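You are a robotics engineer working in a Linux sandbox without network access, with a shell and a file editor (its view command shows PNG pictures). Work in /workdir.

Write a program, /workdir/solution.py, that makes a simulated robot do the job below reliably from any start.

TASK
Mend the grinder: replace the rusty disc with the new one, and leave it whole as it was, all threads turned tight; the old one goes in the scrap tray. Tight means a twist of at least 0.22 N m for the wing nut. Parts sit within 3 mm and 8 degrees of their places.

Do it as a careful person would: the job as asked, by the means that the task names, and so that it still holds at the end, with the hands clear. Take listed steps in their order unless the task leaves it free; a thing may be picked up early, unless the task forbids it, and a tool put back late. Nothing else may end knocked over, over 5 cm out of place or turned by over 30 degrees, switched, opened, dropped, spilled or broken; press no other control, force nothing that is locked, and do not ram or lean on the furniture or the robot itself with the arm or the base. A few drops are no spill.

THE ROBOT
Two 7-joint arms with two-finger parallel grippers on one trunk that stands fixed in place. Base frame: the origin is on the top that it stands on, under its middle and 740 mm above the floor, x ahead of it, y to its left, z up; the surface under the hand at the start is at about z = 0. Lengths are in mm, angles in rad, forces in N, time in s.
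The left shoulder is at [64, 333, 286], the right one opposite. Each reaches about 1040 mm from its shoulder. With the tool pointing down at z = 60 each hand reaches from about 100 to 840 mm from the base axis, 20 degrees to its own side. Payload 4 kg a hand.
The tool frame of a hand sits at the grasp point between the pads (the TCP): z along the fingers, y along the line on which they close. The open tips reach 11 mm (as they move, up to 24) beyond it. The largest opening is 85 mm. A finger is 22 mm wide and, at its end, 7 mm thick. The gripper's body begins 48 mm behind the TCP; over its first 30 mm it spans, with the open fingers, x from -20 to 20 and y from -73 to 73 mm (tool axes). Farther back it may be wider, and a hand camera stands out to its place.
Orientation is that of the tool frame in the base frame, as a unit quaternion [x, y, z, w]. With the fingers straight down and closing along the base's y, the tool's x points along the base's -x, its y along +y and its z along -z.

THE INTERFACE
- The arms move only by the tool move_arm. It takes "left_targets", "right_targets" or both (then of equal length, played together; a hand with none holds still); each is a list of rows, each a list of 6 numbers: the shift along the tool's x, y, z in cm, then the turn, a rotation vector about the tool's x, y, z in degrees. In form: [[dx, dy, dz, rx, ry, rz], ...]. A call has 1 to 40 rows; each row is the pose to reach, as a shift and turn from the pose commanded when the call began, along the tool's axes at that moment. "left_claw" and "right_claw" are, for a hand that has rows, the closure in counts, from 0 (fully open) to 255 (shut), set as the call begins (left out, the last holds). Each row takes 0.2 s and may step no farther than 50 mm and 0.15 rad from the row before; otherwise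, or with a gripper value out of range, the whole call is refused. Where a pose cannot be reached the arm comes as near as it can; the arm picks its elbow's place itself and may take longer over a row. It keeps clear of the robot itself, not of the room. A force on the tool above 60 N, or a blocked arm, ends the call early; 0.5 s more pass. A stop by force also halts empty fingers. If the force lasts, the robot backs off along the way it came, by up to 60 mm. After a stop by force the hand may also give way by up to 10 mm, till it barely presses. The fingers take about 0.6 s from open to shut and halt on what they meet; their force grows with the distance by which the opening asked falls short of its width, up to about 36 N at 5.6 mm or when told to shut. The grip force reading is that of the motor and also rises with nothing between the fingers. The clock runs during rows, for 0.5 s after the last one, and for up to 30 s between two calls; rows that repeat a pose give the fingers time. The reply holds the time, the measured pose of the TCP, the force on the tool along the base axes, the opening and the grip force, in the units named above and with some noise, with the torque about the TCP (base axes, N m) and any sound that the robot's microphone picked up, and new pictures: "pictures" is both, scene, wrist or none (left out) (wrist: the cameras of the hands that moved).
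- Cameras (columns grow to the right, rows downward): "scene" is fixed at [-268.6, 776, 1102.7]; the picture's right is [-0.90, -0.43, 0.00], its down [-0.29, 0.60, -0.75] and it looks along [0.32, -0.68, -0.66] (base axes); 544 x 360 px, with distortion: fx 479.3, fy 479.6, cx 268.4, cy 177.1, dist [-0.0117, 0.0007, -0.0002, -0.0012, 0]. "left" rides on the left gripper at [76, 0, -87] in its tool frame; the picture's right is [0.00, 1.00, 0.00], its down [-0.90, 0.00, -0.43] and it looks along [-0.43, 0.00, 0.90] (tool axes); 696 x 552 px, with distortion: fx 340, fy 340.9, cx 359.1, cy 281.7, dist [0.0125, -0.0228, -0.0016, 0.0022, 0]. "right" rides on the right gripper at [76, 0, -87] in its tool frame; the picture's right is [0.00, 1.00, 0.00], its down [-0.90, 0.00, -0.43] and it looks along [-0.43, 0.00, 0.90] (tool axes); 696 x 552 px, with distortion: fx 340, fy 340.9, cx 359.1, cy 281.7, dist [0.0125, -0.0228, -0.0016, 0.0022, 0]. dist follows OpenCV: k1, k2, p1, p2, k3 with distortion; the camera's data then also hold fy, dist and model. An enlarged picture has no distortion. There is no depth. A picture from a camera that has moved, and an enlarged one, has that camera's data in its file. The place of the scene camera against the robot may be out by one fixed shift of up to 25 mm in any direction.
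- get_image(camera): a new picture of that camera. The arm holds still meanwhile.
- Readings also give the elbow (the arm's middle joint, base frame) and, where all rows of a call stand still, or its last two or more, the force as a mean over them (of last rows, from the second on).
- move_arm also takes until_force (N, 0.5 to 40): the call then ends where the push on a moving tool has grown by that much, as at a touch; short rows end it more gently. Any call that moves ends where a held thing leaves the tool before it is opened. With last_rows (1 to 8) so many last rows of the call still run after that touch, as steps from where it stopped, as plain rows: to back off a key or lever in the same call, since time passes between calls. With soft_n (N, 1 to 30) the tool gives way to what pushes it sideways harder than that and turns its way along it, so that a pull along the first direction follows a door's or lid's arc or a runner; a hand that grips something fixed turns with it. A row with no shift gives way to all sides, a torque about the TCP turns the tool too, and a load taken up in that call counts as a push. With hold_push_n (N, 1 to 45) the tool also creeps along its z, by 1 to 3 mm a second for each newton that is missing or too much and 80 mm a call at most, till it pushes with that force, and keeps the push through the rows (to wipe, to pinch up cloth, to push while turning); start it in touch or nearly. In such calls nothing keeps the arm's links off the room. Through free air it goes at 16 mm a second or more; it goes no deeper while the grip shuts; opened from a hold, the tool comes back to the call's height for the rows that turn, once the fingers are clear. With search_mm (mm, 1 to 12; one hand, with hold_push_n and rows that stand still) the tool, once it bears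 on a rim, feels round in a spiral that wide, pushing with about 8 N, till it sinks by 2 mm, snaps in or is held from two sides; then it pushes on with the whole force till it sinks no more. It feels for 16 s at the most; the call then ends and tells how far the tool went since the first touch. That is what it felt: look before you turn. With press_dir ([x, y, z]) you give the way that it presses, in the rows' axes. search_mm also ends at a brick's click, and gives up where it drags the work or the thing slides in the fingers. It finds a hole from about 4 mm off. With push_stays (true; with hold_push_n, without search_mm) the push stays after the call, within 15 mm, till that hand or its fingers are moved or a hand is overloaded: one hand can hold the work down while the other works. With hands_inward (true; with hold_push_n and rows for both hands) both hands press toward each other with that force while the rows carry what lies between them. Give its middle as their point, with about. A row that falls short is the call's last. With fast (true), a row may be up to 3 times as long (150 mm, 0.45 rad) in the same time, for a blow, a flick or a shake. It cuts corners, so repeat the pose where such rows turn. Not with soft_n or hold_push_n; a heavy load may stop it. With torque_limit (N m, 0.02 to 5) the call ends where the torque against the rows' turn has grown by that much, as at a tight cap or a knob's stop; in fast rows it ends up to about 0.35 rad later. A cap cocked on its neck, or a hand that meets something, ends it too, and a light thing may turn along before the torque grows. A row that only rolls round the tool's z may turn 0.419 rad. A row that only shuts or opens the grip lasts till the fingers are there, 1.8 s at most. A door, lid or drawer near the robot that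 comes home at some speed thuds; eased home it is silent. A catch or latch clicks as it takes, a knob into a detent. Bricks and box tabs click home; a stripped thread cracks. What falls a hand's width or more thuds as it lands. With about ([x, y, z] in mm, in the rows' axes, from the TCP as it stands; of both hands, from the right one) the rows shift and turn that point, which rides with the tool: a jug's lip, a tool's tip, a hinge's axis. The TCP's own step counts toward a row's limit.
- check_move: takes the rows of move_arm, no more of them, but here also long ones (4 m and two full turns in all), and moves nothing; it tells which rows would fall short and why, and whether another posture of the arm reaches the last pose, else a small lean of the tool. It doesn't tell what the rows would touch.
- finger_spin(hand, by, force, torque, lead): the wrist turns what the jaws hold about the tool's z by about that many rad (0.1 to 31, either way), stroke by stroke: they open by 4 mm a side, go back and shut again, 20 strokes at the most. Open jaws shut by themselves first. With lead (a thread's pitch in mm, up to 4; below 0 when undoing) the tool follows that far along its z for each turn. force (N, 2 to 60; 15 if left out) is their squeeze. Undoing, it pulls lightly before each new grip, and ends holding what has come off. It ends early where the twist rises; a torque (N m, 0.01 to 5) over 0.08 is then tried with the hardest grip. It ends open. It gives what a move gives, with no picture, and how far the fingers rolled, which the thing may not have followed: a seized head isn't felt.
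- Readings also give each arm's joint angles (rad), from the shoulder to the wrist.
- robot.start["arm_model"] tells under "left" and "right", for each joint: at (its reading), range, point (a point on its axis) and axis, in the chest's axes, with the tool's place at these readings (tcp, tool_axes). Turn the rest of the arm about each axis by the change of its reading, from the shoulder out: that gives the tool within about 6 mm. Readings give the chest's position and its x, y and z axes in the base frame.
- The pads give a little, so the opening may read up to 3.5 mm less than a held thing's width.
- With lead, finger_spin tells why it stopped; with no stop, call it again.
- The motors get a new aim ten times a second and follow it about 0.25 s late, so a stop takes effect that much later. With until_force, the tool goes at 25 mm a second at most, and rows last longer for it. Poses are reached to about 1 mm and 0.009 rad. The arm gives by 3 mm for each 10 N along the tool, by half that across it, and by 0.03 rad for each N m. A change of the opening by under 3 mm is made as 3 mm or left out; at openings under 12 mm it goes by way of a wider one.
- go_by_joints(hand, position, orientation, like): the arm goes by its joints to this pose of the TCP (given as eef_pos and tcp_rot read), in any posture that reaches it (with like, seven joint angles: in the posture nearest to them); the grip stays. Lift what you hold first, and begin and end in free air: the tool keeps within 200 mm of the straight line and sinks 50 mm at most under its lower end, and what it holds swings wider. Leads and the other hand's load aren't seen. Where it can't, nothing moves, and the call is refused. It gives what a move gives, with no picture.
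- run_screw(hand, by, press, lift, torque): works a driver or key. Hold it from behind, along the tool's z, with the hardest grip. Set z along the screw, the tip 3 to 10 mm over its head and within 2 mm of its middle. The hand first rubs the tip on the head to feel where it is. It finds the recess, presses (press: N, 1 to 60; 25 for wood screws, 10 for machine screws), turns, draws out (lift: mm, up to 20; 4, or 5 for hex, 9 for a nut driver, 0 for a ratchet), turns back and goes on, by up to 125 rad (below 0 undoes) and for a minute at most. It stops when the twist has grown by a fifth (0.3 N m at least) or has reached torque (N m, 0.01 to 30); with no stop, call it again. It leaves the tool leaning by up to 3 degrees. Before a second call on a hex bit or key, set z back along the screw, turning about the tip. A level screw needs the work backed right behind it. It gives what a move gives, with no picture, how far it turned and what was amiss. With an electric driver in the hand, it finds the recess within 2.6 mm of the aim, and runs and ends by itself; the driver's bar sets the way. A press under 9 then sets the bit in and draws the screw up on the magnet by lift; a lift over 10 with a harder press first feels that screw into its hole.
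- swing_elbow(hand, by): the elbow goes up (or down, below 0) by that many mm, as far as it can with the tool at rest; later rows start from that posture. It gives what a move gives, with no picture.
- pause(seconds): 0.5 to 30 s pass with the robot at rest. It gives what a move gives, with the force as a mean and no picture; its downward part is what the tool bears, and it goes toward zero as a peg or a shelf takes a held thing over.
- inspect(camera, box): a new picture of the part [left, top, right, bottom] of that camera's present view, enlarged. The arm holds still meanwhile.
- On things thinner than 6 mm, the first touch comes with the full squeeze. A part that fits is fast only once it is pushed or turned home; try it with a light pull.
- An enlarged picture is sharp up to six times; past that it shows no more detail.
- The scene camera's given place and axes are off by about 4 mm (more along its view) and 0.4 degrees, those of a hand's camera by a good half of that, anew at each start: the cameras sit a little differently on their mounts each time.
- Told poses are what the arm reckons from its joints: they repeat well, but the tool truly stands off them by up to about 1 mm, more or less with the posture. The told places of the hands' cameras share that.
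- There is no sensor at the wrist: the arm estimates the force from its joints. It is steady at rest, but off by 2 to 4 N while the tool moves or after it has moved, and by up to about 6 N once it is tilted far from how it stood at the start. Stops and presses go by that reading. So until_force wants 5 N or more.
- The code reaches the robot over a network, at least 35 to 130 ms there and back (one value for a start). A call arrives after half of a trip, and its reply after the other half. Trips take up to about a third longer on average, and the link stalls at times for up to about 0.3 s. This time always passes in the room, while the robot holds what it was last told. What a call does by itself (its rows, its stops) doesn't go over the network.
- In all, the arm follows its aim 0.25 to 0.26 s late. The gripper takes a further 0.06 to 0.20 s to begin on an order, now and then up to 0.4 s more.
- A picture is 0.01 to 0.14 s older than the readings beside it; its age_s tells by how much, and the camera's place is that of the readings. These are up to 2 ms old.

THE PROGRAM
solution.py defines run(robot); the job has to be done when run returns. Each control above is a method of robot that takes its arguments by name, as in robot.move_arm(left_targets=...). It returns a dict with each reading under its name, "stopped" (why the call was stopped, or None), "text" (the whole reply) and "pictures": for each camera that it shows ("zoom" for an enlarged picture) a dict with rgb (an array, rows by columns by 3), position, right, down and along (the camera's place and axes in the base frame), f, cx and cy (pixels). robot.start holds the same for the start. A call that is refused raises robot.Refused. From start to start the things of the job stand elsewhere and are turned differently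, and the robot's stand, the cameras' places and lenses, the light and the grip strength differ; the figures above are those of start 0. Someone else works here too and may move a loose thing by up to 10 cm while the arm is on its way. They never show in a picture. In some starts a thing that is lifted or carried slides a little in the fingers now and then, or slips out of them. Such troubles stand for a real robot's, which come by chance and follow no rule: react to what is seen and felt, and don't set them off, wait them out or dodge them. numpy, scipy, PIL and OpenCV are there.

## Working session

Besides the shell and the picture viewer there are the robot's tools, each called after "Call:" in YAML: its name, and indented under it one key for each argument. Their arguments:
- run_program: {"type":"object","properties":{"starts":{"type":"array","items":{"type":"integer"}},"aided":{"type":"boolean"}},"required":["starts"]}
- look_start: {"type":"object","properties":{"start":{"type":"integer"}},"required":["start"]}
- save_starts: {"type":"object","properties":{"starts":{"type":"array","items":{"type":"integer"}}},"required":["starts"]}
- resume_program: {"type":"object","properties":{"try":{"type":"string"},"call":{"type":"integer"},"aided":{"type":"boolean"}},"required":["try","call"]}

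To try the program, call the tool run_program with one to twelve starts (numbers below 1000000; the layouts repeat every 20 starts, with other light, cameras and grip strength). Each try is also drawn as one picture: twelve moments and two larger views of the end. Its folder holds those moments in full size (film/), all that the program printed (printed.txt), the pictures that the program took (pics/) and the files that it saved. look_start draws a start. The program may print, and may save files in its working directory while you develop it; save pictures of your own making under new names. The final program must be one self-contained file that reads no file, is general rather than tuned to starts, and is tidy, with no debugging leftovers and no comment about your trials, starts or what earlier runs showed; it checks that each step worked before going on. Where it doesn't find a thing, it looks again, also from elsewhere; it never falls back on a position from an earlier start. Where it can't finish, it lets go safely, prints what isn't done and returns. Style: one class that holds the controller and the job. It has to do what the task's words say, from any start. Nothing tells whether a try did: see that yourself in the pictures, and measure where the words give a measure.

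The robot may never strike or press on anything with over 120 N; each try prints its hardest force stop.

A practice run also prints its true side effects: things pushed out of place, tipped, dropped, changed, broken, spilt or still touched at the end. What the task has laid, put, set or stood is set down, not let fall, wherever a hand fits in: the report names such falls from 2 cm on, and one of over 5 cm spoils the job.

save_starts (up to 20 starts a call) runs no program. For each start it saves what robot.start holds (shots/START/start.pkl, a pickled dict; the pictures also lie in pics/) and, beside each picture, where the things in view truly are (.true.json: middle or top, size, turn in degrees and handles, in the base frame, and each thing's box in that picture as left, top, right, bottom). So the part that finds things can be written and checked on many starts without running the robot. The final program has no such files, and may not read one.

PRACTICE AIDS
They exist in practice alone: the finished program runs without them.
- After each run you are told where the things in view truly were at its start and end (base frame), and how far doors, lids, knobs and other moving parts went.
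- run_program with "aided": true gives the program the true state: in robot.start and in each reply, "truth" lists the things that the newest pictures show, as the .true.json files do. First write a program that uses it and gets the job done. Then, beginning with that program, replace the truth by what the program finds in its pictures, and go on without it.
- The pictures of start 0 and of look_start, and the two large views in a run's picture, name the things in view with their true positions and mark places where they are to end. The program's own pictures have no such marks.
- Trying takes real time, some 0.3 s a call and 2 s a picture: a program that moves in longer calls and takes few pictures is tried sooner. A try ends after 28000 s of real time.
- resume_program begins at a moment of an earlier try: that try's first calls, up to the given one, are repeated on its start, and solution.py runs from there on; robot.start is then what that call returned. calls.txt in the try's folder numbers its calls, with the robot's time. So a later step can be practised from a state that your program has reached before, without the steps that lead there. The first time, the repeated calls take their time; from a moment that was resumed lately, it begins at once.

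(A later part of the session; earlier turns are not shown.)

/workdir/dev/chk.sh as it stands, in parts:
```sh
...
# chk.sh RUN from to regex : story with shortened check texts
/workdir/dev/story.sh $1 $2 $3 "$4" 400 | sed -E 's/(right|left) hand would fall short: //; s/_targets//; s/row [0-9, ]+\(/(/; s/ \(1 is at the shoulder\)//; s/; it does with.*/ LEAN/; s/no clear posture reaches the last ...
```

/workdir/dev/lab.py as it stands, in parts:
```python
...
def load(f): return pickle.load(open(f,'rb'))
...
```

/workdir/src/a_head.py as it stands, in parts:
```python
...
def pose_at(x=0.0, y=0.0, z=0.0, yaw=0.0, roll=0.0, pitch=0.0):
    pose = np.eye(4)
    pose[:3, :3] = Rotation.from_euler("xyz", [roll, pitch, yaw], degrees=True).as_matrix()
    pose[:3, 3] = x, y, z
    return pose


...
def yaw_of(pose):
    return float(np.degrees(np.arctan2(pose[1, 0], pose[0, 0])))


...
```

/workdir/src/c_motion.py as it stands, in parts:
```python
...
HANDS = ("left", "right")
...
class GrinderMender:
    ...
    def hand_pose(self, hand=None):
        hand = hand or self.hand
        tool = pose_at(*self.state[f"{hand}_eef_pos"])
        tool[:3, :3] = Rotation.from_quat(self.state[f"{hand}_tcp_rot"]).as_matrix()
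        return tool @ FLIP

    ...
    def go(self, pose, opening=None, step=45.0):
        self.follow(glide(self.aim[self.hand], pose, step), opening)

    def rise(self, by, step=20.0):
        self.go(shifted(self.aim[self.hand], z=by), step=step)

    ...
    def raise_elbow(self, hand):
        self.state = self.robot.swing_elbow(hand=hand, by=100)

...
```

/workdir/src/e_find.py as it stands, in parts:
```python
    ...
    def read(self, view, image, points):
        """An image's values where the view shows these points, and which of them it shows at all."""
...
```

Call:
run_program:
  starts: [91,87,88,97,98,99]
  aided: true

```text
start 91: the program ran to its end; ended at 1126 s after 1093 calls; force stops 0; side effects: none; picture: runs/027_start91/film.png
truly, at the start (base frame, mm): new disc middle [529.0, -207.0, 14.0], turned 141.0 degrees; pressure bridge middle [361.0, -134.0, 153.0], turned -45.0 degrees; wing nut middle [310.0, -83.0, 152.0], turned -45.0 degrees; wing nut middle [412.0, -185.0, 152.0], turned -45.0 degrees; rusty disc middle [361.0, -134.0, 114.0], turned -45.0 degrees
truly, at the end (base frame, mm): new disc middle [470.0, -343.0, 14.0], turned -66.0 degrees; pressure bridge middle [279.0, 100.0, 23.0], turned 18.0 degrees; wing nut middle [417.0, -23.0, 11.0], turned 141.0 degrees; wing nut middle [401.0, -244.0, 7.0], turned -160.0 degrees; rusty disc middle [89.0, -90.0, 18.0], turned 140.0 degrees; scrap tray top [104.0, -114.0, 4.0], turned -19.0 degrees; scrap tray middle [104.0, -114.0, 20.0], turned -19.0 degrees
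drop first wing nut [393, -253, 157] t 195.7
Trouble: the first wing nut slipped out of the fingers.
drop second wing nut [418, -23, 124] t 418.3
Trouble: the second wing nut slipped out of the fingers.
drop rusty disc [281, -120, 166] t 563.2
Trouble: the rusty disc slipped out of the fingers.
drop rusty disc [419, -402, 43] t 724.4
Trouble: the rusty disc slipped out of the fingers.
Trouble: the rusty disc is not where it should be.
drop new disc [395, -194, 165] t 851.4
Trouble: the new disc slipped out of the fingers.
Trouble: neither hand gets hold of the new disc where it lies.
Trouble: there is no free spot for the new disc.
Trouble: there is no free spot for the new disc.
Trouble: there is no free spot for the new disc.
Trouble: there is no free spot for the new disc.
Trouble: there is no free spot for the new disc.
Trouble: there is no free spot for the new disc.
Trouble: there is no free spot for the new disc.
Trouble: there is no free spot for the new disc.
Not done: fit the new disc; fit the bridge; tighten the first wing nut; tighten the second wing nut.
t 1126.1 calls 1093 real 1628

start 87: the program ran to its end; ended at 938 s after 448 calls; force stops 0; side effects: mill plate old was dropped, not set down; picture: runs/027_start87/film.png
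truly, at the start (base frame, mm): new disc middle [260.0, -316.0, 14.0], turned 72.0 degrees; pressure bridge middle [219.0, -64.0, 153.0], turned -45.0 degrees; wing nut middle [168.0, -13.0, 152.0], turned -45.0 degrees; wing nut middle [270.0, -115.0, 152.0], turned -45.0 degrees; rusty disc middle [219.0, -64.0, 114.0], turned -45.0 degrees; scrap tray top [93.0, 125.0, 4.0], turned -42.0 degrees; leaflet middle [592.0, -97.0, 133.0], turned -33.0 degrees
truly, at the end (base frame, mm): 
drop first wing nut [369, -210, 89] t 201.6
Trouble: the first wing nut slipped out of the fingers.
drop second wing nut [284, 69, 116] t 435.9
Trouble: the second wing nut slipped out of the fingers.
drop bridge [247, -20, 166] t 505.2
Trouble: the bridge slipped out of the fingers.
drop rusty disc [163, -3, 165] t 665.6
Trouble: the rusty disc slipped out of the fingers.
Trouble: neither hand gets hold of the rusty disc where it lies.
Trouble: neither hand gets hold of the rusty disc where it lies.
Trouble: neither hand gets hold of the rusty disc where it lies.
Trouble: neither hand gets hold of the rusty disc where it lies.
Trouble: neither hand gets hold of the rusty disc where it lies.
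Trouble: neither hand gets hold of the rusty disc where it lies.
Trouble: neither hand gets hold of the rusty disc where it lies.
Trouble: neither hand gets hold of the rusty disc where it lies.
Not done: scrap the rusty disc; fit the new disc; fit the bridge; tighten the first wing nut; tighten the second wing nut.
t 937.9 calls 448 real 1186

start 88: the program ran to its end; ended at 1650 s after 846 calls; force stops 0; side effects: none; picture: runs/027_start88/film.png
truly, at the start (base frame, mm): new disc middle [61.0, -199.0, 14.0], turned -88.0 degrees; pressure bridge middle [260.0, -50.0, 153.0], turned -90.0 degrees; wing nut middle [260.0, 22.0, 152.0], turned -90.0 degrees; wing nut middle [260.0, -122.0, 152.0], turned -90.0 degrees; rusty disc middle [260.0, -50.0, 114.0], turned -90.0 degrees; scrap tray top [206.0, 196.0, 4.0], turned -98.0 degrees; leaflet middle [463.0, -483.0, 133.0], turned -103.0 degrees
truly, at the end (base frame, mm): new disc middle [260.0, -50.0, 114.0], turned -90.0 degrees; pressure bridge middle [259.0, -49.0, 153.0], turned 90.0 degrees; wing nut middle [260.0, -122.0, 152.0], turned -67.0 degrees; wing nut middle [260.0, 22.0, 152.0], turned 146.0 degrees; rusty disc middle [215.0, 253.0, 18.0], turned 45.0 degrees; scrap tray top [215.0, 254.0, 4.0], turned -116.0 degrees; scrap tray middle [215.0, 254.0, 20.0], turned -116.0 degrees
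Trouble: the bridge slipped out of the fingers.
drop rusty disc [226, 45, 166] t 494.0
Trouble: the rusty disc slipped out of the fingers.
Trouble: neither hand gets hold of the rusty disc where it lies.
drop first wing nut [400, -139, 53] t 834.6
Trouble: the first wing nut slipped out of the fingers.
drop first wing nut [266, -119, 191] t 944.8
Trouble: the first wing nut slipped out of the fingers.
Trouble: the second wing nut slipped out of the fingers.
Trouble: the second wing nut slipped out of the fingers.
The grinder is mended.
t 1649.8 calls 846 real 2105

start 97: the program ran to its end; ended at 1241 s after 596 calls; force stops 0; side effects: none; picture: runs/027_start97/film.png
truly, at the start (base frame, mm): new disc middle [483.0, -327.0, 14.0], turned 170.0 degrees; pressure bridge middle [361.0, -134.0, 153.0], turned -45.0 degrees; wing nut middle [310.0, -83.0, 152.0], turned -45.0 degrees; wing nut middle [412.0, -185.0, 152.0], turned -45.0 degrees; rusty disc middle [361.0, -134.0, 114.0], turned -45.0 degrees; scrap tray top [254.0, 86.0, 4.0], turned -48.0 degrees
truly, at the end (base frame, mm): new disc middle [360.0, -135.0, 114.0], turned 45.0 degrees; pressure bridge middle [361.0, -135.0, 153.0], turned 135.0 degrees; wing nut middle [310.0, -83.0, 152.0], turned 99.0 degrees; wing nut middle [412.0, -185.0, 152.0], turned 82.0 degrees; rusty disc middle [254.0, 86.0, 18.0], turned 5.0 degrees; scrap tray top [254.0, 86.0, 4.0], turned -48.0 degrees; scrap tray middle [254.0, 86.0, 20.0], turned -48.0 degrees; noodle bowl middle [177.0, 488.0, 43.0], turned -45.0 degrees
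drop first wing nut [357, -272, 124] t 202.0
Trouble: the first wing nut slipped out of the fingers.
Trouble: the second wing nut slipped out of the fingers.
drop second wing nut [217, -96, 134] t 488.2
Trouble: the second wing nut slipped out of the fingers.
drop bridge [470, 25, 98] t 564.3
Trouble: the bridge slipped out of the fingers.
drop new disc [396, -242, 165] t 664.9
Trouble: the new disc slipped out of the fingers.
drop first wing nut [380, -247, 156] t 824.2
Trouble: the first wing nut slipped out of the fingers.
The grinder is mended.
t 1240.9 calls 596 real 1528

start 98: the program ran to its end; ended at 1523 s after 768 calls; force stops 0; side effects: none; picture: runs/027_start98/film.png
truly, at the start (base frame, mm): new disc middle [195.0, 101.0, 14.0], turned 117.0 degrees; pressure bridge middle [360.0, 250.0, 153.0], turned -90.0 degrees; wing nut middle [360.0, 322.0, 152.0], turned -90.0 degrees; wing nut middle [360.0, 178.0, 152.0], turned -90.0 degrees; rusty disc middle [360.0, 250.0, 114.0], turned -90.0 degrees; scrap tray top [298.0, 466.0, 4.0], turned -53.0 degrees; leaflet middle [617.0, -51.0, 133.0], turned -84.0 degrees; scrap tray middle [298.0, 466.0, 20.0], turned -53.0 degrees
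truly, at the end (base frame, mm): new disc middle [360.0, 250.0, 114.0], turned -180.0 degrees; pressure bridge middle [359.0, 250.0, 153.0], turned -90.0 degrees; wing nut middle [360.0, 322.0, 152.0], turned 43.0 degrees; wing nut middle [360.0, 178.0, 152.0], turned -140.0 degrees; rusty disc middle [296.0, 466.0, 18.0], turned -59.0 degrees; scrap tray top [298.0, 466.0, 4.0], turned -53.0 degrees; scrap tray middle [298.0, 466.0, 20.0], turned -53.0 degrees
drop second wing nut [507, 303, 84] t 376.7
Trouble: the second wing nut slipped out of the fingers.
drop bridge [378, 272, 167] t 438.8
Trouble: the bridge slipped out of the fingers.
drop new disc [208, 119, 39] t 555.5
Trouble: the new disc slipped out of the fingers.
Trouble: the new disc slipped out of the fingers.
drop bridge [435, 290, 167] t 707.2
Trouble: the bridge slipped out of the fingers.
drop first wing nut [360, 80, 129] t 854.4
Trouble: the first wing nut slipped out of the fingers.
drop first wing nut [372, 78, 124] t 968.8
Trouble: the first wing nut slipped out of the fingers.
Trouble: the second wing nut is not where it should be.
Trouble: the second wing nut slipped out of the fingers.
The grinder is mended.
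t 1523.2 calls 768 real 1878

start 99: the program ran to its end; ended at 1192 s after 606 calls; force stops 0; side effects: none; picture: runs/027_start99/film.png
truly, at the start (base frame, mm): new disc middle [403.0, -212.0, 14.0], turned 163.0 degrees; pressure bridge middle [290.0, -64.0, 153.0], turned -45.0 degrees; wing nut middle [239.0, -13.0, 152.0], turned -45.0 degrees; wing nut middle [341.0, -115.0, 152.0], turned -45.0 degrees; rusty disc middle [290.0, -64.0, 114.0], turned -45.0 degrees; scrap tray top [182.0, 95.0, 4.0], turned -127.0 degrees; leaflet middle [605.0, -61.0, 133.0], turned -40.0 degrees
truly, at the end (base frame, mm): new disc middle [290.0, -64.0, 114.0], turned -135.0 degrees; pressure bridge middle [290.0, -64.0, 153.0], turned 135.0 degrees; wing nut middle [239.0, -13.0, 152.0], turned 118.0 degrees; wing nut middle [341.0, -115.0, 152.0], turned 97.0 degrees; rusty disc middle [185.0, 96.0, 18.0], turned -16.0 degrees; scrap tray top [182.0, 95.0, 4.0], turned -127.0 degrees; scrap tray middle [182.0, 95.0, 20.0], turned -127.0 degrees; leaflet middle [605.0, -61.0, 133.0], turned -40.0 degrees
drop bridge [293, -217, 145] t 420.8
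Trouble: the bridge slipped out of the fingers.
Trouble: the bridge is not where it should be.
Trouble: the bridge is not where it should be.
The grinder is mended.
t 1191.6 calls 606 real 1456
```

```bash
cd /workdir && n=$(grep -n "no free spot" runs/027_start91/log.txt | head -1 | cut -d: -f1); sed -n "$((n-52)),$((n))p" runs/027_start91/log.txt | grep -v "^   #.*check right" | cut -c1-220; sed -n "$((n-32)),$((n))p" runs/027_start91/log.txt | grep "check right" | sed -E 's/.*\(row [0-9]+: //' | cut -c1-60 | sort | uniq -c | sort -rn | head -8
```

```text
      #540 support 0.66 at (663.3 -378.9 29.1 | r-179.8 p-0.1 y24.4)
      #540 support 0.42 at (663.3 -379.0 0.4 | r0.1 p0.0 y24.5)
      #540 support 0.42 at (663.3 -379.0 0.4 | r-0.1 p-0.0 y-155.5)
      #540 support 0.66 at (663.4 -379.0 29.1 | r-179.8 p-0.1 y24.4)
      #540 support 0.66 at (663.4 -379.0 29.1 | r179.8 p0.1 y-155.6)
   #541 t1005.0 r 3  (599.5 -332.9 55.4 | r53.7 p-0.1 y-125.8) F[-0.9, 1.5, -0.4] Tz0.22 o54.7 j7 1.27 el[301, -70, 514] 
   #542 t1005.8 r 1  (600.5 -333.6 57.9 | r53.8 p-0.0 y-125.8) F[-1.6, -1.0, -1.9] Tz0.43 o54.7 j7 1.27 el[300, -72, 516] 
   #543 t1006.5 r 1  (601.7 -333.6 57.9 | r53.8 p-0.0 y-125.8) F[0.0, -0.7, -0.4] Tz0.3 o54.7 j7 1.28 el[300, -71, 516] 
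   #544 t1007.3 r 1  (600.6 -333.6 58.8 | r53.8 p-0.0 y-125.8) F[2.0, 0.7, 0.3] Tz0.08 o54.7 j7 1.27 el[299, -72, 517] 
      #545 support 0.67 at (662.9 -377.8 29.6 | r-179.6 p0.0 y24.9)
   #546 t1008.2 r 1  (600.3 -333.8 58.6 | r53.8 p-0.1 y-124.8) F[0.3, -1.0, 0.3] Tz0.28 o54.7 j7 1.28 el[304, -81, 522] 
   #547 t1011.7 r 15 {'until_force': 10} (619.6 -348.3 40.6 | r53.7 p-0.1 y-124.9) F[-2.0, -0.6, -0.5] Tz0.42 o54.7 j7 1.24 el[330, -91, 504] 
   #548 t1012.5 r 1  (619.5 -348.2 40.7 | r53.7 p-0.1 y-124.9) F[-1.9, -0.6, -0.5] Tz0.4 o54.7 j7 1.24 el[329, -91, 504] 
   #549 t1013.2 r 1  (620.6 -348.0 40.5 | r53.7 p-0.1 y-124.9) F[-0.9, -0.2, 0.7] Tz0.32 o54.7 j7 1.24 el[330, -91, 503] 
   #550 t1014.6 r 1 {'right_claw': 255} (621.2 -348.1 43.0 | r54.3 p0.0 y-125.0) F[-2.0, -0.1, 2.9] Tz0.34 o12.7 j7 1.24 el[329, -88, 502] 
draw_aside t1014.6 #550
   #551 t1019.7 r 15 {'until_force': 22} (604.2 -336.7 59.6 | r53.9 p-0.1 y-124.9) F[0.3, -1.7, -0.5] Tz0.32 o8.9 j7 1.27 el[305, -80, 520] 
   #552 t1020.9 r 3  (563.9 -308.4 95.7 | r53.3 p-0.1 y-124.9) F[1.0, -0.3, -4.8] Tz0.17 o7.9 j7 1.36 el[241, -57, 551] 
lay_aside t1020.9 #552
check_grasp t1020.9 #552
      #553 support 0.77 at (-0.3 5.2 -61.1 | r-91.1 p31.0 y-178.3)
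      held at True (606.8 -338.0 63.4 | r-149.2 p19.2 y30.3) grasp (-0.3 5.2 -61.1 | r-91.1 p31.0 y-178.3)
!! lay_aside: there is no free spot for the new disc
      2 joint 1, 6 at its end (1 is at the shoulder); short by 40.0 
      2 joint 1, 6 at its end (1 is at the shoulder); short by 34.0 
      2 joint 1, 6 at its end (1 is at the shoulder); short by 25.0 
      1 joint 4 at its end (1 is at the shoulder); short by 19.0 mm 
      1 joint 4 at its end (1 is at the shoulder); short by 14.0 mm 
      1 joint 1, 6 at its end (1 is at the shoulder); short by 77.0 
      1 joint 1, 6 at its end (1 is at the shoulder); short by 69.0 
      1 joint 1, 6 at its end (1 is at the shoulder); short by 63.0 
```

View /workdir/runs/027_start87/film.png

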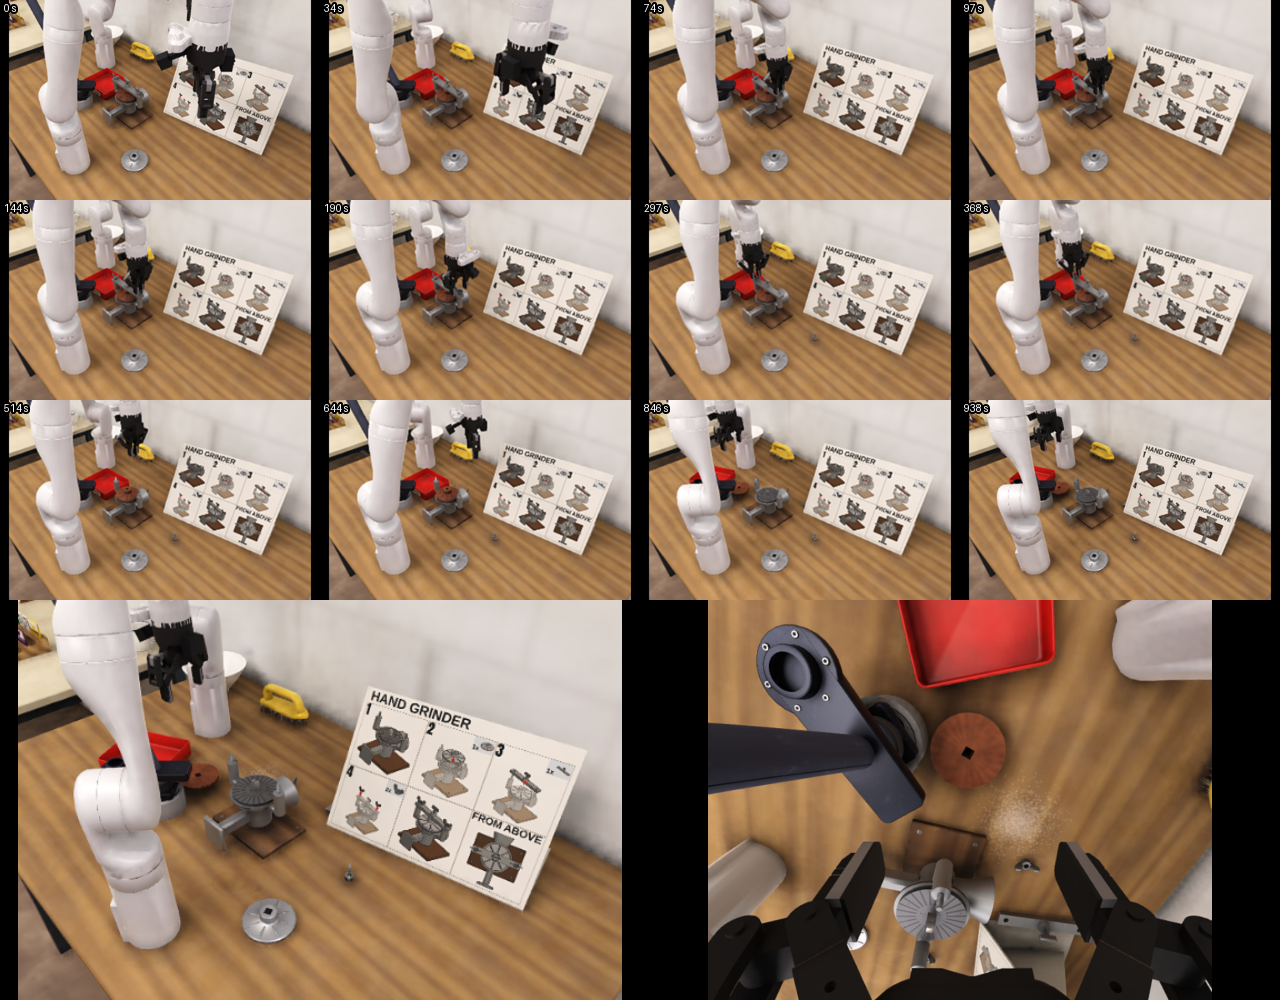

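```bash
cd /workdir && n=$(grep -n "no free spot" runs/027_start91/log.txt | head -1 | cut -d: -f1); sed -n "$((n-31)),$((n))p" runs/027_start91/log.txt | sed -E 's/right hand would fall short: //; s/ \(1 is at the shoulder\)//; s/another posture of the arm reaches the last pose/OTHER/; s/no clear posture reaches the last pose from here/NOPOST/' | cut -c1-170 | head -32; sed -n "$((n+1)),$((n+8))p" runs/027_start91/log.txt | cut -c1-170
```

```text
      held at True (606.8 -338.0 63.4 | r-149.2 p19.2 y30.3) grasp (-0.3 5.2 -61.1 | r-91.1 p31.0 y-178.3)
   #554 check right_targets 20 row 19, 20 (row 19: joint 1, 6 at its end; short by 34.0 mm and 0.332 rad; OTHER)
   #555 check right_targets 23 row 22, 23 (row 22: joint 1, 6 at its end; short by 22.0 mm and 0.227 rad; OTHER)
   #556 check right_targets 21 row 20, 21 (row 20: joint 1, 6 at its end; short by 49.0 mm and 0.506 rad; OTHER)
   #557 check right_targets 24 row 23, 24 (row 23: joint 1, 6 at its end; short by 40.0 mm and 0.419 rad; OTHER)
   #558 check right_targets 20 row 19, 20 (row 19: joint 1, 6 at its end; short by 45.0 mm and 0.436 rad; OTHER)
   #559 check right_targets 24 row 23, 24 (row 23: joint 1, 6 at its end; short by 25.0 mm and 0.262 rad; OTHER)
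   #560 check right_targets 19 row 18, 19 (row 18: joint 1, 6 at its end; short by 25.0 mm and 0.244 rad; OTHER)
   #561 check right_targets 23 row 22, 23 (row 22: joint 1, 6 at its end; short by 19.0 mm and 0.209 rad; OTHER)
   #562 check right_targets 21 row 20, 21 (row 20: joint 1 at its end; short by 61.0 mm and 0.611 rad; OTHER)
   #563 check right_targets 25 row 24, 25 (row 24: joint 1 at its end; short by 53.0 mm and 0.593 rad; OTHER)
   #564 check right_targets 21 row 20, 21 (row 20: joint 1, 6 at its end; short by 59.0 mm and 0.593 rad; OTHER)
   #565 check right_targets 17 row 16, 17 (row 16: joint 1, 6 at its end; short by 47.0 mm and 0.454 rad; OTHER)
   #566 check right_targets 25 row 24, 25 (row 24: joint 1 at its end; short by 42.0 mm and 0.471 rad; OTHER)
   #567 check right_targets 22 row 21, 22 (row 21: joint 1 at its end; short by 70.0 mm and 0.733 rad; OTHER)
   #568 check right_targets 22 row 21, 22 (row 21: joint 1 at its end; short by 69.0 mm and 0.716 rad; OTHER)
   #569 check right_targets 17 row 16, 17 (row 16: joint 1, 6 at its end; short by 55.0 mm and 0.524 rad; OTHER)
   #570 check right_targets 21 row 20, 21 (row 20: joint 1, 6 at its end; short by 57.0 mm and 0.576 rad; OTHER)
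   #571 check right_targets 26 row 25, 26 (row 25: joint 1 at its end; short by 54.0 mm and 0.611 rad; OTHER)
   #572 check right_targets 16 row 15, 16 (row 15: joint 1, 6 at its end; short by 62.0 mm and 0.593 rad; OTHER)
   #573 check right_targets 25 row 24, 25 (row 24: joint 1, 6 at its end; short by 29.0 mm and 0.314 rad; OTHER)
   #574 check right_targets 28 row 27 (row 27: joint 4 at its end; short by 14.0 mm and 0.175 rad; OTHER)
   #575 check right_targets 15 row 14, 15 (row 14: joint 1, 6 at its end; short by 34.0 mm and 0.314 rad; OTHER)
   #576 check right_targets 32 row 31 (row 31: joint 4 at its end; short by 19.0 mm and 0.209 rad; OTHER)
   #577 check right_targets 22 row 21, 22 (row 21: joint 1 at its end; short by 76.0 mm and 0.803 rad; OTHER)
   #578 check right_targets 17 row 16, 17 (row 16: joint 1, 6 at its end; short by 63.0 mm and 0.628 rad; OTHER)
   #579 check right_targets 17 row 16, 17 (row 16: joint 1, 6 at its end; short by 69.0 mm and 0.663 rad; OTHER)
   #580 check right_targets 20 row 19, 20 (row 19: joint 1 at its end; short by 67.0 mm and 0.663 rad; OTHER)
   #581 check right_targets 20 row 19, 20 (row 19: joint 1, 6 at its end; short by 40.0 mm and 0.384 rad; OTHER)
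   #582 check right_targets 18 row 17, 18 (row 17: joint 1, 6 at its end; short by 77.0 mm and 0.768 rad; OTHER)
   #583 check right_targets 24 row 23, 24 (row 23: joint 1, 6 at its end; short by 38.0 mm and 0.401 rad; OTHER)
!! lay_aside: there is no free spot for the new disc
!! take: there is no free spot for the new disc
!! mount_part: there is no free spot for the new disc
withdraw t1020.9 #583
   #584 t1029.5 r 24 {'until_force': 22} (524.8 -280.5 131.4 | r53.6 p-0.1 y-124.9) F[-0.8, 0.6, -7.9] Tz0.26 o7.9 j7 1.58 el[160, -29, 563] 
lay_aside t1029.5 #584
check_grasp t1029.5 #584
      #585 support 0.75 at (-0.1 5.0 -61.2 | r-91.0 p27.5 y-178.3)
      #585 support 0.76 at (-0.0 5.0 -61.3 | r-91.1 p32.9 y-178.5)
```

```bash
cd /workdir && python3 -c "
import pickle,numpy as np
d=pickle.load(open('shots/0/start.pkl','rb'))
for h in ('left','right'): print(h,np.round(d['arm_model'][h]['range'],2).tolist(), d['arm_model'][h]['at'])
"; sed -n "$(grep -n "no free spot" runs/027_start91/log.txt | tail -1 | cut -d: -f1),\$p" runs/027_start91/log.txt | cut -c1-200 | tail; grep -n "check right" runs/027_start91/log.txt | tail -240 | sed -E 's/.*\(row [0-9]+: //' | cut -d';' -f1 | sort | uniq -c | sort -rn | head
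```

```text
left [[-3.05, 3.05], [-2.2, 2.2], [-3.05, 3.05], [0.03, 2.53], [-3.05, 3.05], [-2.04, 2.04], [-3.05, 3.05]] [0.96761, 0.48799, 0.2159, 0.71489, -0.10786, 1.94308, 2.32478]
right [[-3.05, 3.05], [-2.2, 2.2], [-3.05, 3.05], [0.03, 2.53], [-3.05, 3.05], [-2.04, 2.04], [-3.05, 3.05]] [-0.85416, -0.09303, -0.33982, 1.55491, -0.03176, 1.67639, -2.62916]
!! lay_aside: there is no free spot for the new disc
   #1085 t1116.2 r 24 {'until_force': 9} (365.4 -173.5 195.0 | r53.7 p-0.6 y-125.6) F[0.0, -0.4, -4.4] Tz0.21 o7.9 j7 2.32 el[18, -112, 644] stopped in row 8 (right hand): the force on the tool change
withdraw t1116.2 #1085
   #1086 t1117.2 r 1 {'right_claw': 189} (365.6 -173.6 194.9 | r53.9 p-0.6 y-125.6) F[-1.7, 0.8, 1.5] Tz0.19 o22.1 j7 2.32 el[18, -111, 643] heard: thud
   #1087 t1122.5 r 24 {'until_force': 22} (325.8 -145.2 229.8 | r53.9 p-0.5 y-125.6) F[1.1, 0.8, -0.1] Tz-0.09 o22.1 j7 2.39 el[-1, -147, 660] 
   #1088 check right_targets 7 right hand would fall short: row 5, 6, 7 (row 5: joint 7 at its end (1 is at the shoulder); short by 9.0 mm and 0.105 rad; another posture of the arm reaches the last po
   #1089 check right_targets 7 right hand would fall short: row 5, 6, 7 (row 5: joint 3, 7 at its end (1 is at the shoulder); short by 15.0 mm and 0.122 rad; another posture of the arm reaches the las
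   #1090 check right_targets 7 right hand would fall short: row 5, 6, 7 (row 5: joint 7 at its end (1 is at the shoulder); short by 11.0 mm and 0.105 rad; another posture of the arm reaches the last p
   #1091 check right_targets 7 right hand would fall short: row 5, 6, 7 (row 5: joint 7 at its end (1 is at the shoulder); short by 4.0 mm and 0.035 rad; another posture of the arm reaches the last po
   #1093 t1126.1 r 7  (265.5 -144.8 310.0 | r0.3 p0.4 y-125.3) F[0.3, -0.3, 2.8] Tz0.15 o22.1 j7 3.00 el[129, -421, 691] 
    239 joint 7 at its end (1 is at the shoulder)
      1 joint 3, 7 at its end (1 is at the shoulder)
```

```bash
cd /workdir && sed -n 550,554p runs/027_start91/calls.txt; sed -n 1,60p dev/trace.py; cat > solution.py <<'EOF'
import numpy as np
def run(robot):
    s = robot.start
    for h in ("left", "right"):
        print(h, np.round(s[h + "_joint angles"], 2), s[h + "_eef_pos"], s[h + "_elbow"])
EOF
```

```text
550 1014.6 s move_arm
551 1019.7 s move_arm
552 1020.9 s move_arm
553 1020.9 s inspect
554 1022.4 s check_move


# ======================= development trace (not part of the final program) =======================
import pickle, time, traceback, os
np.set_printoptions(precision=1, suppress=True, linewidth=250)
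LOG = open("log.txt", "w")
def six(T):
    e = Rotation.from_matrix(T[:3, :3]).as_euler("xyz", degrees=True)
    return "(%.1f %.1f %.1f | r%.1f p%.1f y%.1f)" % (*T[:3, 3], *e)
def log(*a):
    print(*a, file=LOG, flush=True)

class Spy:
    def __init__(s, robot):
        s.r = robot; s.start = robot.start; s.Refused = robot.Refused; s.n = 0; s.truth = {}; s.clock = 0
    def __getattr__(s, name):
        f = getattr(s.r, name)
        def call(**k):
            s.n += 1
            try:
                r = f(**k)
            except s.Refused as e:
                log("   REFUSED", name, e); raise
            s.clock = r.get("clock", s.clock)
            if r.get("pictures") and r.get("truth") is not None:
                s.truth = r["truth"]
            if name == "check_move":
                if "every row is in reach" not in r["text"]:
                    log(f"   #{s.n} check", list(k)[0], len(list(k.values())[0]), r["text"][:260].replace("\n", " "))
            elif name in ("get_image", "inspect"):
                s.pic = list(r["pictures"].values())[0]
            else:
                h = "left" if "left_targets" in k or k.get("hand") == "left" else "right"
                extra = [l for l in r["text"].split("\n") if not l.startswith(("left_", "right_", "clock", "chest")) and "joints allow" not in l]
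                T = pose_at(*r[h + "_eef_pos"]); T[:3, :3] = Rotation.from_quat(r[h + "_tcp_rot"]).as_matrix()
                opts = {a: b for a, b in k.items() if not a.endswith("targets")}
                log(f"   #{s.n} t{r['clock']} {h[0]} {len(k.get(h + '_targets', []))} {opts or ''} {six(T @ FLIP)} F{r[h + '_wrist_force']} Tz{r[h + '_torque'][2]} o{r[h + '_opening']} j7 {r[h + '_joint angles'][6]:.2f} el{np.round(r[h + '_elbow']).astype(int).tolist()}", " / ".join(extra)[:330])
            return r
        return call

class Traced(GrinderMender):
    count = 0
    def dump(self, tag, view, things):
        im = np.clip(view["rgb"][..., ::-1], 0, 255).astype(np.uint8).copy()
        for i, (sh, po) in enumerate(things):
            idx = self.outline(view, sh, po, [t for j, t in enumerate(things) if j != i])
            for q in self.project(view, moved(po, sh["points"][idx]))[0]:
                cv2.circle(im, (int(q[0] * 16), int(q[1] * 16)), 14, [(0, 255, 0), (255, 0, 255), (0, 255, 255)][i % 3], -1, cv2.LINE_AA, 4)
        cv2.imwrite(f"v{self.robot.n:04d}_{tag}.jpg", im, [cv2.IMWRITE_JPEG_QUALITY, 80])
    def make_view(self, picture, hand=None):
        view = super().make_view(picture, hand)
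        pickle.dump((picture, hand, self.state and {k: v for k, v in self.state.items() if k not in ("pictures", "arm_model")}, self.mount, self.correction), open(f"p{self.robot.n:04d}.pkl", "wb")) if SAVE else None
        self.view = view
        return view
    def support(self, views, shape, pose, others=(), slack=0.35):
        value = super().support(views, shape, pose, others, slack)
        if slack == 0.5:
            self.count += 1
            log(f"      #{self.robot.n} support {value:.2f} at {six(pose)}")
            self.dump(str(self.count), views[0], [(shape, pose)])
```

Call:
resume_program:
  try: "027_start91"
  call: 552
  aided: true

```text
start 91: the program ran to its end; ended at 1021 s after 0 calls; force stops 0; side effects: mill plate is still touched; picture: runs/028_start91/film.png
truly, at the start (base frame, mm): new disc middle [529.0, -207.0, 14.0], turned 141.0 degrees; pressure bridge middle [361.0, -134.0, 153.0], turned -45.0 degrees; wing nut middle [310.0, -83.0, 152.0], turned -45.0 degrees; wing nut middle [412.0, -185.0, 152.0], turned -45.0 degrees; rusty disc middle [361.0, -134.0, 114.0], turned -45.0 degrees
truly, at the end (base frame, mm): new disc middle [599.0, -333.0, 49.0], turned 107.0 degrees; pressure bridge middle [279.0, 100.0, 23.0], turned 18.0 degrees; wing nut middle [417.0, -23.0, 11.0], turned 141.0 degrees; wing nut middle [458.0, -313.0, 7.0], turned -99.0 degrees; rusty disc middle [89.0, -90.0, 18.0], turned 140.0 degrees; scrap tray top [104.0, -114.0, 4.0], turned -19.0 degrees; leaflet middle [774.0, -158.0, 133.0], turned -36.0 degrees
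left [-1.09  0.03  0.78  1.28 -0.01  1.84 -0.65] [-21.0, 638.9, 481.7] [60.9, 347.1, 706.1]
right [-2.21 -0.88 -2.43  2.2  -0.93 -0.38  1.36] [563.8, -308.4, 95.6] [241.1, -57.0, 550.9]
```

```bash
cd /workdir && cat src/a_head.py src/b_models.py src/c_motion.py > solution.py && cat >> solution.py <<'EOF'

def run(robot):
    m = object.__new__(GrinderMender)
    m.robot, m.state, m.hand, m.held = robot, robot.start, "right", None
    m.base = {"left": np.array([64., 333]), "right": np.array([64., -333])}
    m.aim = {h: m.hand_pose(h) for h in HANDS}
    def show(tag):
        s = m.state
        print(tag, s["clock"], np.round(s["right_joint angles"], 2).tolist(), s["right_eef_pos"], s["right_elbow"], s["right_opening"], s.get("stopped"))
    m.rise(70)
    m.go(pose_at(500, -330, 260, yaw_of(m.aim["right"]))); show("upright")
    m.raise_elbow("right"); show("elbow up")
    for r, z in ((440, 260), (330, 300), (300, 400)):
        m.go(pose_at(64 + r, -300, z, yaw_of(m.aim["right"]))); show(f"at {r} {z}")
        j = m.state["right_joint angles"]
        if abs(j[2]) < 1.5: break
        like = [j[0] - j[2], -j[1], 0, *j[3:]]
        try:
            m.state = robot.go_by_joints(hand="right", position=m.state["right_eef_pos"], orientation=m.state["right_tcp_rot"], like=like)
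            show("joints"); print([l for l in m.state["text"].split("\n") if not l.startswith(("left_", "right_", "chest"))])
            m.aim["right"] = m.hand_pose(); m.rise(10); show("rise 10")
        except robot.Refused as e:
            print("refused", e)
EOF
```

```text
(no output)
```

Call:
resume_program:
  try: "027_start91"
  call: 552
  aided: true

```text
start 91: the program ran to its end; ended at 1038 s after 10 calls; force stops 0; side effects: mill plate is still touched; picture: runs/029_start91/film.png
truly, at the start (base frame, mm): new disc middle [529.0, -207.0, 14.0], turned 141.0 degrees; pressure bridge middle [361.0, -134.0, 153.0], turned -45.0 degrees; wing nut middle [310.0, -83.0, 152.0], turned -45.0 degrees; wing nut middle [412.0, -185.0, 152.0], turned -45.0 degrees; rusty disc middle [361.0, -134.0, 114.0], turned -45.0 degrees
truly, at the end (base frame, mm): new disc middle [354.0, -293.0, 347.0], turned 55.0 degrees; pressure bridge middle [279.0, 100.0, 23.0], turned 18.0 degrees; wing nut middle [417.0, -23.0, 11.0], turned 141.0 degrees; wing nut middle [458.0, -313.0, 7.0], turned -99.0 degrees; rusty disc middle [89.0, -90.0, 18.0], turned 140.0 degrees; scrap tray top [104.0, -114.0, 4.0], turned -19.0 degrees
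upright 1024.5 [-2.42, -0.62, -1.86, 1.56, -0.6, 1.4, 1.57] [500.2, -329.2, 260.1] [239.2, -153.2, 622.9] 7.9 None
elbow up 1027.2 [-2.97, -0.36, -2.83, 1.58, -0.12, 1.21, 1.13] [499.7, -329.7, 260.1] [205.1, -287.0, 678.9] 7.9 None
at 440 260 1027.9 [-2.83, -0.38, -2.72, 1.56, -0.16, 1.22, 1.1] [504.0, -299.6, 259.6] [208.1, -264.9, 674.9] 7.9 None
refused it found no way there; nothing moved
at 330 300 1029.1 [-2.45, -0.12, -2.4, 1.79, -0.08, 1.26, 1.04] [392.9, -299.4, 299.4] [90.8, -283.0, 703.0] 7.9 None
refused it found no way there; nothing moved
at 300 400 1030.4 [-2.31, 0.01, -2.36, 1.57, 0.01, 1.57, 0.92] [363.5, -299.0, 399.8] [47.9, -319.0, 706.8] 7.9 None
joints 1037.4 [-1.44, 0.03, -1.54, 1.56, 0.03, 1.57, 0.86] [363.3, -299.5, 399.5] [48.9, -336.1, 706.8] 7.9 None
['clock: 1037.4']
rise 10 1038.3 [-1.38, 0.04, -1.51, 1.53, 0.04, 1.61, 0.84] [363.0, -298.6, 410.2] [51.0, -342.0, 707.1] 7.9 None
```

```bash
cd /workdir && python3 - <<'EOF'
s=open('solution.py').read()
i=s.index('    for r, z in ((440, 260)')
s=s[:i]+'''    def joints(like, tag):
        try:
            m.state = robot.go_by_joints(hand="right", position=m.state["right_eef_pos"], orientation=m.state["right_tcp_rot"], like=like)
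            show(tag); m.aim["right"] = m.hand_pose()
        except robot.Refused as e:
            print("refused", e)
    m.go(pose_at(364, -300, 400, yaw_of(m.aim["right"]))); show("over")
    for k in range(3):
        j = m.state["right_joint angles"]
        joints([j[0] - j[2], 0, 0, *j[3:]], f"joints {k}")
    m.go(pose_at(520, -300, 260, yaw_of(m.aim["right"]))); show("out")
    m.go(pose_at(330, -300, 420, yaw_of(m.aim["right"]))); show("in")
    for k in range(2):
        j = m.state["right_joint angles"]
        joints([j[0] - j[2], -0.1, 0, *j[3:]], f"joints {k}")
    m.go(pose_at(520, -300, 260, yaw_of(m.aim["right"]))); show("out")
'''
open('solution.py','w').write(s)
EOF
```

```text
(no output)
```

Call:
resume_program:
  try: "027_start91"
  call: 552
  aided: true

```text
start 91: the program ran to its end; ended at 1055 s after 12 calls; force stops 0; side effects: mill plate is still touched; picture: runs/030_start91/film.png
truly, at the start (base frame, mm): new disc middle [529.0, -207.0, 14.0], turned 141.0 degrees; pressure bridge middle [361.0, -134.0, 153.0], turned -45.0 degrees; wing nut middle [310.0, -83.0, 152.0], turned -45.0 degrees; wing nut middle [412.0, -185.0, 152.0], turned -45.0 degrees; rusty disc middle [361.0, -134.0, 114.0], turned -45.0 degrees
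truly, at the end (base frame, mm): new disc middle [510.0, -294.0, 198.0], turned 55.0 degrees; pressure bridge middle [279.0, 100.0, 23.0], turned 18.0 degrees; wing nut middle [417.0, -23.0, 11.0], turned 141.0 degrees; wing nut middle [458.0, -313.0, 7.0], turned -99.0 degrees; rusty disc middle [89.0, -90.0, 18.0], turned 140.0 degrees; scrap tray top [104.0, -114.0, 4.0], turned -19.0 degrees; leaflet middle [774.0, -158.0, 133.0], turned -36.0 degrees
upright 1024.7 [-2.42, -0.62, -1.86, 1.57, -0.61, 1.4, 1.57] [499.8, -329.8, 260.0] [240.2, -154.2, 623.9] 7.9 None
elbow up 1027.3 [-2.97, -0.36, -2.83, 1.58, -0.11, 1.22, 1.12] [500.1, -329.6, 259.4] [207.1, -287.0, 677.9] 7.9 None
over 1029.0 [-2.42, 0.01, -2.46, 1.57, 0.01, 1.57, 0.92] [362.8, -299.1, 398.6] [48.1, -317.9, 706.9] 7.9 None
joints 0 1036.1 [-1.28, 0.04, -1.4, 1.56, 0.04, 1.58, 0.84] [362.9, -299.1, 398.7] [51.9, -342.0, 707.0] 7.9 None
joints 1 1040.4 [-0.81, 0.0, -0.89, 1.57, 0.0, 1.58, 0.87] [362.8, -299.2, 398.7] [51.0, -332.1, 706.9] 7.9 None
joints 2 1043.4 [-1.14, 0.01, -1.24, 1.56, 0.02, 1.58, 0.86] [362.9, -299.3, 398.7] [51.1, -334.1, 706.9] 7.9 None
out 1045.7 [-0.52, 0.58, -0.96, 1.48, 0.48, 1.34, 0.48] [519.8, -300.4, 260.2] [252.0, -449.0, 641.2] 7.9 None
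in 1048.4 [-1.16, -0.18, -1.0, 1.57, -0.15, 1.68, 1.11] [330.5, -300.2, 420.3] [20.9, -260.0, 699.1] 7.9 None
joints 0 1051.6 [-0.18, -0.09, -0.25, 1.58, -0.02, 1.66, 0.89] [331.3, -301.3, 420.1] [21.2, -328.0, 705.1] 7.9 None
joints 1 1053.0 [0.05, -0.09, -0.04, 1.58, -0.0, 1.66, 0.87] [331.9, -302.2, 419.7] [22.1, -337.0, 705.0] 7.9 None
out 1055.5 [0.04, 0.4, -0.03, 1.5, 0.01, 1.24, 0.88] [519.2, -299.4, 261.9] [223.1, -328.0, 673.9] 7.9 None
```

```bash
cd /workdir && python3 - <<'EOF'
s=open('solution.py').read()
i=s.index('    m.go(pose_at(364, -300, 400')
s=s[:i]+'''    m.go(pose_at(330, -300, 420, yaw_of(m.aim["right"]))); show("in")
    for k in range(3):
        j = m.state["right_joint angles"]
        joints([j[0] - j[2], -0.1, 0, j[3], 0, *j[5:]], f"joints {k}")
    m.go(pose_at(520, -300, 260, yaw_of(m.aim["right"]))); show("out")
'''
open('solution.py','w').write(s)
EOF
```

```text
(no output)
```

Call:
resume_program:
  try: "027_start91"
  call: 552
  aided: true

```text
start 91: the program ran to its end; ended at 1032 s after 8 calls; force stops 0; side effects: mill plate is still touched; picture: runs/031_start91/film.png
truly, at the start (base frame, mm): new disc middle [529.0, -207.0, 14.0], turned 141.0 degrees; pressure bridge middle [361.0, -134.0, 153.0], turned -45.0 degrees; wing nut middle [310.0, -83.0, 152.0], turned -45.0 degrees; wing nut middle [412.0, -185.0, 152.0], turned -45.0 degrees; rusty disc middle [361.0, -134.0, 114.0], turned -45.0 degrees
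truly, at the end (base frame, mm): new disc middle [511.0, -294.0, 197.0], turned 55.0 degrees; pressure bridge middle [279.0, 100.0, 23.0], turned 18.0 degrees; wing nut middle [417.0, -23.0, 11.0], turned 141.0 degrees; wing nut middle [458.0, -313.0, 7.0], turned -99.0 degrees; rusty disc middle [89.0, -90.0, 18.0], turned 140.0 degrees; scrap tray top [104.0, -114.0, 4.0], turned -19.0 degrees; leaflet middle [774.0, -158.0, 133.0], turned -36.0 degrees
upright 1024.7 [-2.42, -0.62, -1.86, 1.57, -0.61, 1.4, 1.57] [499.8, -329.8, 260.0] [240.2, -154.2, 623.9] 7.9 None
elbow up 1027.3 [-2.97, -0.36, -2.83, 1.58, -0.11, 1.22, 1.12] [500.1, -329.6, 259.4] [207.1, -287.0, 677.9] 7.9 None
in 1029.2 [-2.36, 0.11, -2.5, 1.58, 0.07, 1.64, 0.82] [328.5, -298.9, 418.6] [18.1, -347.9, 704.9] 7.9 None
refused it found no way there; nothing moved
refused it found no way there; nothing moved
refused it found no way there; nothing moved
out 1031.8 [-2.66, -0.48, -2.43, 1.49, -0.31, 1.29, 1.22] [519.9, -300.1, 260.6] [225.9, -225.0, 658.0] 7.9 None
```

```bash
cd /workdir && python3 - <<'EOF'
s=open('solution.py').read()
i=s.index('    m.go(pose_at(330, -300, 420')
s=s[:i]+'''    def to(pos, like, tag):
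        try:
            m.state = robot.go_by_joints(hand="right", position=pos, orientation=m.state["right_tcp_rot"], like=like)
            show(tag); m.aim["right"] = m.hand_pose(); return True
        except robot.Refused as e:
            print(tag, "refused", e)
    m.go(pose_at(364, -300, 400, yaw_of(m.aim["right"]))); show("over")
    j = m.state["right_joint angles"]
    to([330, -300, 420], [j[0] - j[2], -0.1, 0, j[3], 0, 1.67, j[6]], "over -> in")
    j = m.state["right_joint angles"]
    to([330, -300, 420], [j[0] - j[2] + 2.6, 0.1, 2.6, j[3], 0, 1.67, j[6]], "in -> flipped +")
    to([364, -300, 400], [j[0] - j[2] + 2.6, 0.0, 2.6, j[3], 0, 1.57, j[6]], "in -> over flipped +")
    to([330, -300, 420], [j[0] - j[2] + 2.6, 0.1, 2.6, j[3], 0, 1.67, j[6]], "-> flipped +")
    to([400, -300, 380], [j[0] - j[2], 0.1, 0, j[3], 0, 1.47, j[6]], "-> out normal")
    to([364, -300, 400], [j[0] - j[2], 0.0, 0, j[3], 0, 1.57, j[6]], "-> over normal")
    to([330, -300, 420], [j[0] - j[2], -0.1, 0, j[3], 0, 1.67, j[6]], "-> in normal")
'''
open('solution.py','w').write(s)
EOF
```

```text
(no output)
```

Call:
resume_program:
  try: "027_start91"
  call: 552
  aided: true

```text
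start 91: the program ran to its end; ended at 1038 s after 11 calls; force stops 0; side effects: mill plate is still touched; picture: runs/032_start91/film.png
truly, at the start (base frame, mm): new disc middle [529.0, -207.0, 14.0], turned 141.0 degrees; pressure bridge middle [361.0, -134.0, 153.0], turned -45.0 degrees; wing nut middle [310.0, -83.0, 152.0], turned -45.0 degrees; wing nut middle [412.0, -185.0, 152.0], turned -45.0 degrees; rusty disc middle [361.0, -134.0, 114.0], turned -45.0 degrees
truly, at the end (base frame, mm): new disc middle [321.0, -295.0, 357.0], turned 55.0 degrees; pressure bridge middle [279.0, 100.0, 23.0], turned 18.0 degrees; wing nut middle [417.0, -23.0, 11.0], turned 141.0 degrees; wing nut middle [458.0, -313.0, 7.0], turned -99.0 degrees; rusty disc middle [89.0, -90.0, 18.0], turned 140.0 degrees; scrap tray top [104.0, -114.0, 4.0], turned -19.0 degrees
upright 1024.5 [-2.42, -0.62, -1.86, 1.56, -0.6, 1.4, 1.57] [500.2, -329.2, 260.1] [239.2, -153.2, 622.9] 7.9 None
elbow up 1027.2 [-2.97, -0.36, -2.83, 1.58, -0.12, 1.21, 1.13] [499.7, -329.7, 260.1] [205.1, -287.0, 678.9] 7.9 None
over 1028.7 [-2.41, 0.02, -2.45, 1.58, 0.01, 1.57, 0.92] [362.4, -299.5, 399.1] [46.9, -318.8, 706.9] 7.9 None
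over -> in refused it found no way there; nothing moved
in -> flipped + refused it found no way there; nothing moved
in -> over flipped + refused it found no way there; nothing moved
-> flipped + refused it found no way there; nothing moved
-> out normal 1036.0 [0.0, 0.06, -0.09, 1.56, 0.01, 1.52, 0.87] [400.0, -300.3, 380.0] [86.8, -335.0, 706.0] 7.9 None
-> over normal 1037.0 [0.0, -0.02, -0.1, 1.58, 0.0, 1.58, 0.87] [363.5, -299.5, 400.7] [49.2, -335.0, 706.0] 7.9 None
-> in normal 1037.9 [0.0, -0.1, -0.09, 1.59, -0.0, 1.65, 0.87] [329.9, -300.3, 420.1] [16.9, -335.1, 704.0] 7.9 None
```

```bash
cd /workdir && python3 - <<'EOF'
s=open('solution.py').read()
i=s.index('    m.go(pose_at(364, -300, 400')
s=s[:i]+'''    m.go(pose_at(330, -300, 420, yaw_of(m.aim["right"]))); show("in")
    j = m.state["right_joint angles"]; h = j[0] - j[2]
    IN, OUT = [330, -300, 420], [410, -300, 380]
    to(OUT, [h, 0.1, 0, j[3], 0, 1.47, j[6]], "in flipped -> out normal")
    for s in (1, -1):
        to(IN, [h + s * 2.6, 0.1, s * 2.6, j[3], 0, 1.67, j[6]], "out normal -> in flipped")
        m.go(pose_at(*OUT, yaw_of(m.aim["right"]))); show("out")
        to(IN, [h, -0.1, 0, j[3], 0, 1.67, j[6]], "out flipped -> in normal")
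        m.go(pose_at(*OUT, yaw_of(m.aim["right"]))); show("out")
'''
open('solution.py','w').write(s)
EOF
```

```text
(no output)
```

Call:
resume_program:
  try: "027_start91"
  call: 552
  aided: true

```text
start 91: the program ran to its end; ended at 1044 s after 13 calls; force stops 0; side effects: mill plate is still touched; picture: runs/033_start91/film.png
truly, at the start (base frame, mm): new disc middle [529.0, -207.0, 14.0], turned 141.0 degrees; pressure bridge middle [361.0, -134.0, 153.0], turned -45.0 degrees; wing nut middle [310.0, -83.0, 152.0], turned -45.0 degrees; wing nut middle [412.0, -185.0, 152.0], turned -45.0 degrees; rusty disc middle [361.0, -134.0, 114.0], turned -45.0 degrees
truly, at the end (base frame, mm): new disc middle [401.0, -294.0, 316.0], turned 55.0 degrees; pressure bridge middle [279.0, 100.0, 23.0], turned 18.0 degrees; wing nut middle [458.0, -313.0, 7.0], turned -99.0 degrees; rusty disc middle [89.0, -90.0, 18.0], turned 140.0 degrees; scrap tray top [104.0, -114.0, 4.0], turned -19.0 degrees
upright 1024.5 [-2.42, -0.62, -1.86, 1.56, -0.6, 1.4, 1.57] [500.2, -329.2, 260.1] [239.2, -153.2, 622.9] 7.9 None
elbow up 1027.2 [-2.97, -0.36, -2.83, 1.58, -0.12, 1.21, 1.13] [499.7, -329.7, 260.1] [205.1, -287.0, 678.9] 7.9 None
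in 1028.9 [-2.35, 0.11, -2.49, 1.59, 0.07, 1.64, 0.82] [328.3, -299.6, 418.8] [16.9, -348.8, 703.9] 7.9 None
in flipped -> out normal refused it found no way there; nothing moved
out normal -> in flipped refused it found no way there; nothing moved
out 1030.7 [-2.51, -0.12, -2.44, 1.52, -0.08, 1.52, 1.03] [409.2, -299.2, 379.7] [92.8, -285.0, 703.0] 7.9 None
out flipped -> in normal 1039.2 [0.11, -0.1, 0.0, 1.59, 0.0, 1.65, 0.85] [330.6, -300.2, 420.0] [17.9, -340.0, 703.8] 7.9 None
out 1040.3 [0.1, 0.09, 0.02, 1.53, 0.0, 1.52, 0.88] [409.9, -299.7, 379.6] [97.0, -332.1, 704.9] 7.9 None
out normal -> in flipped refused it found no way there; nothing moved
out 1041.1 [0.1, 0.09, 0.02, 1.53, 0.0, 1.52, 0.88] [409.5, -299.7, 379.9] [97.0, -332.1, 704.9] 7.9 None
out flipped -> in normal 1042.3 [0.11, -0.1, 0.0, 1.59, 0.0, 1.65, 0.86] [329.7, -300.2, 420.2] [19.1, -339.9, 703.8] 7.9 None
out 1044.0 [0.1, 0.09, 0.02, 1.53, 0.0, 1.52, 0.88] [410.1, -299.6, 379.6] [97.9, -332.0, 705.1] 7.9 None
```

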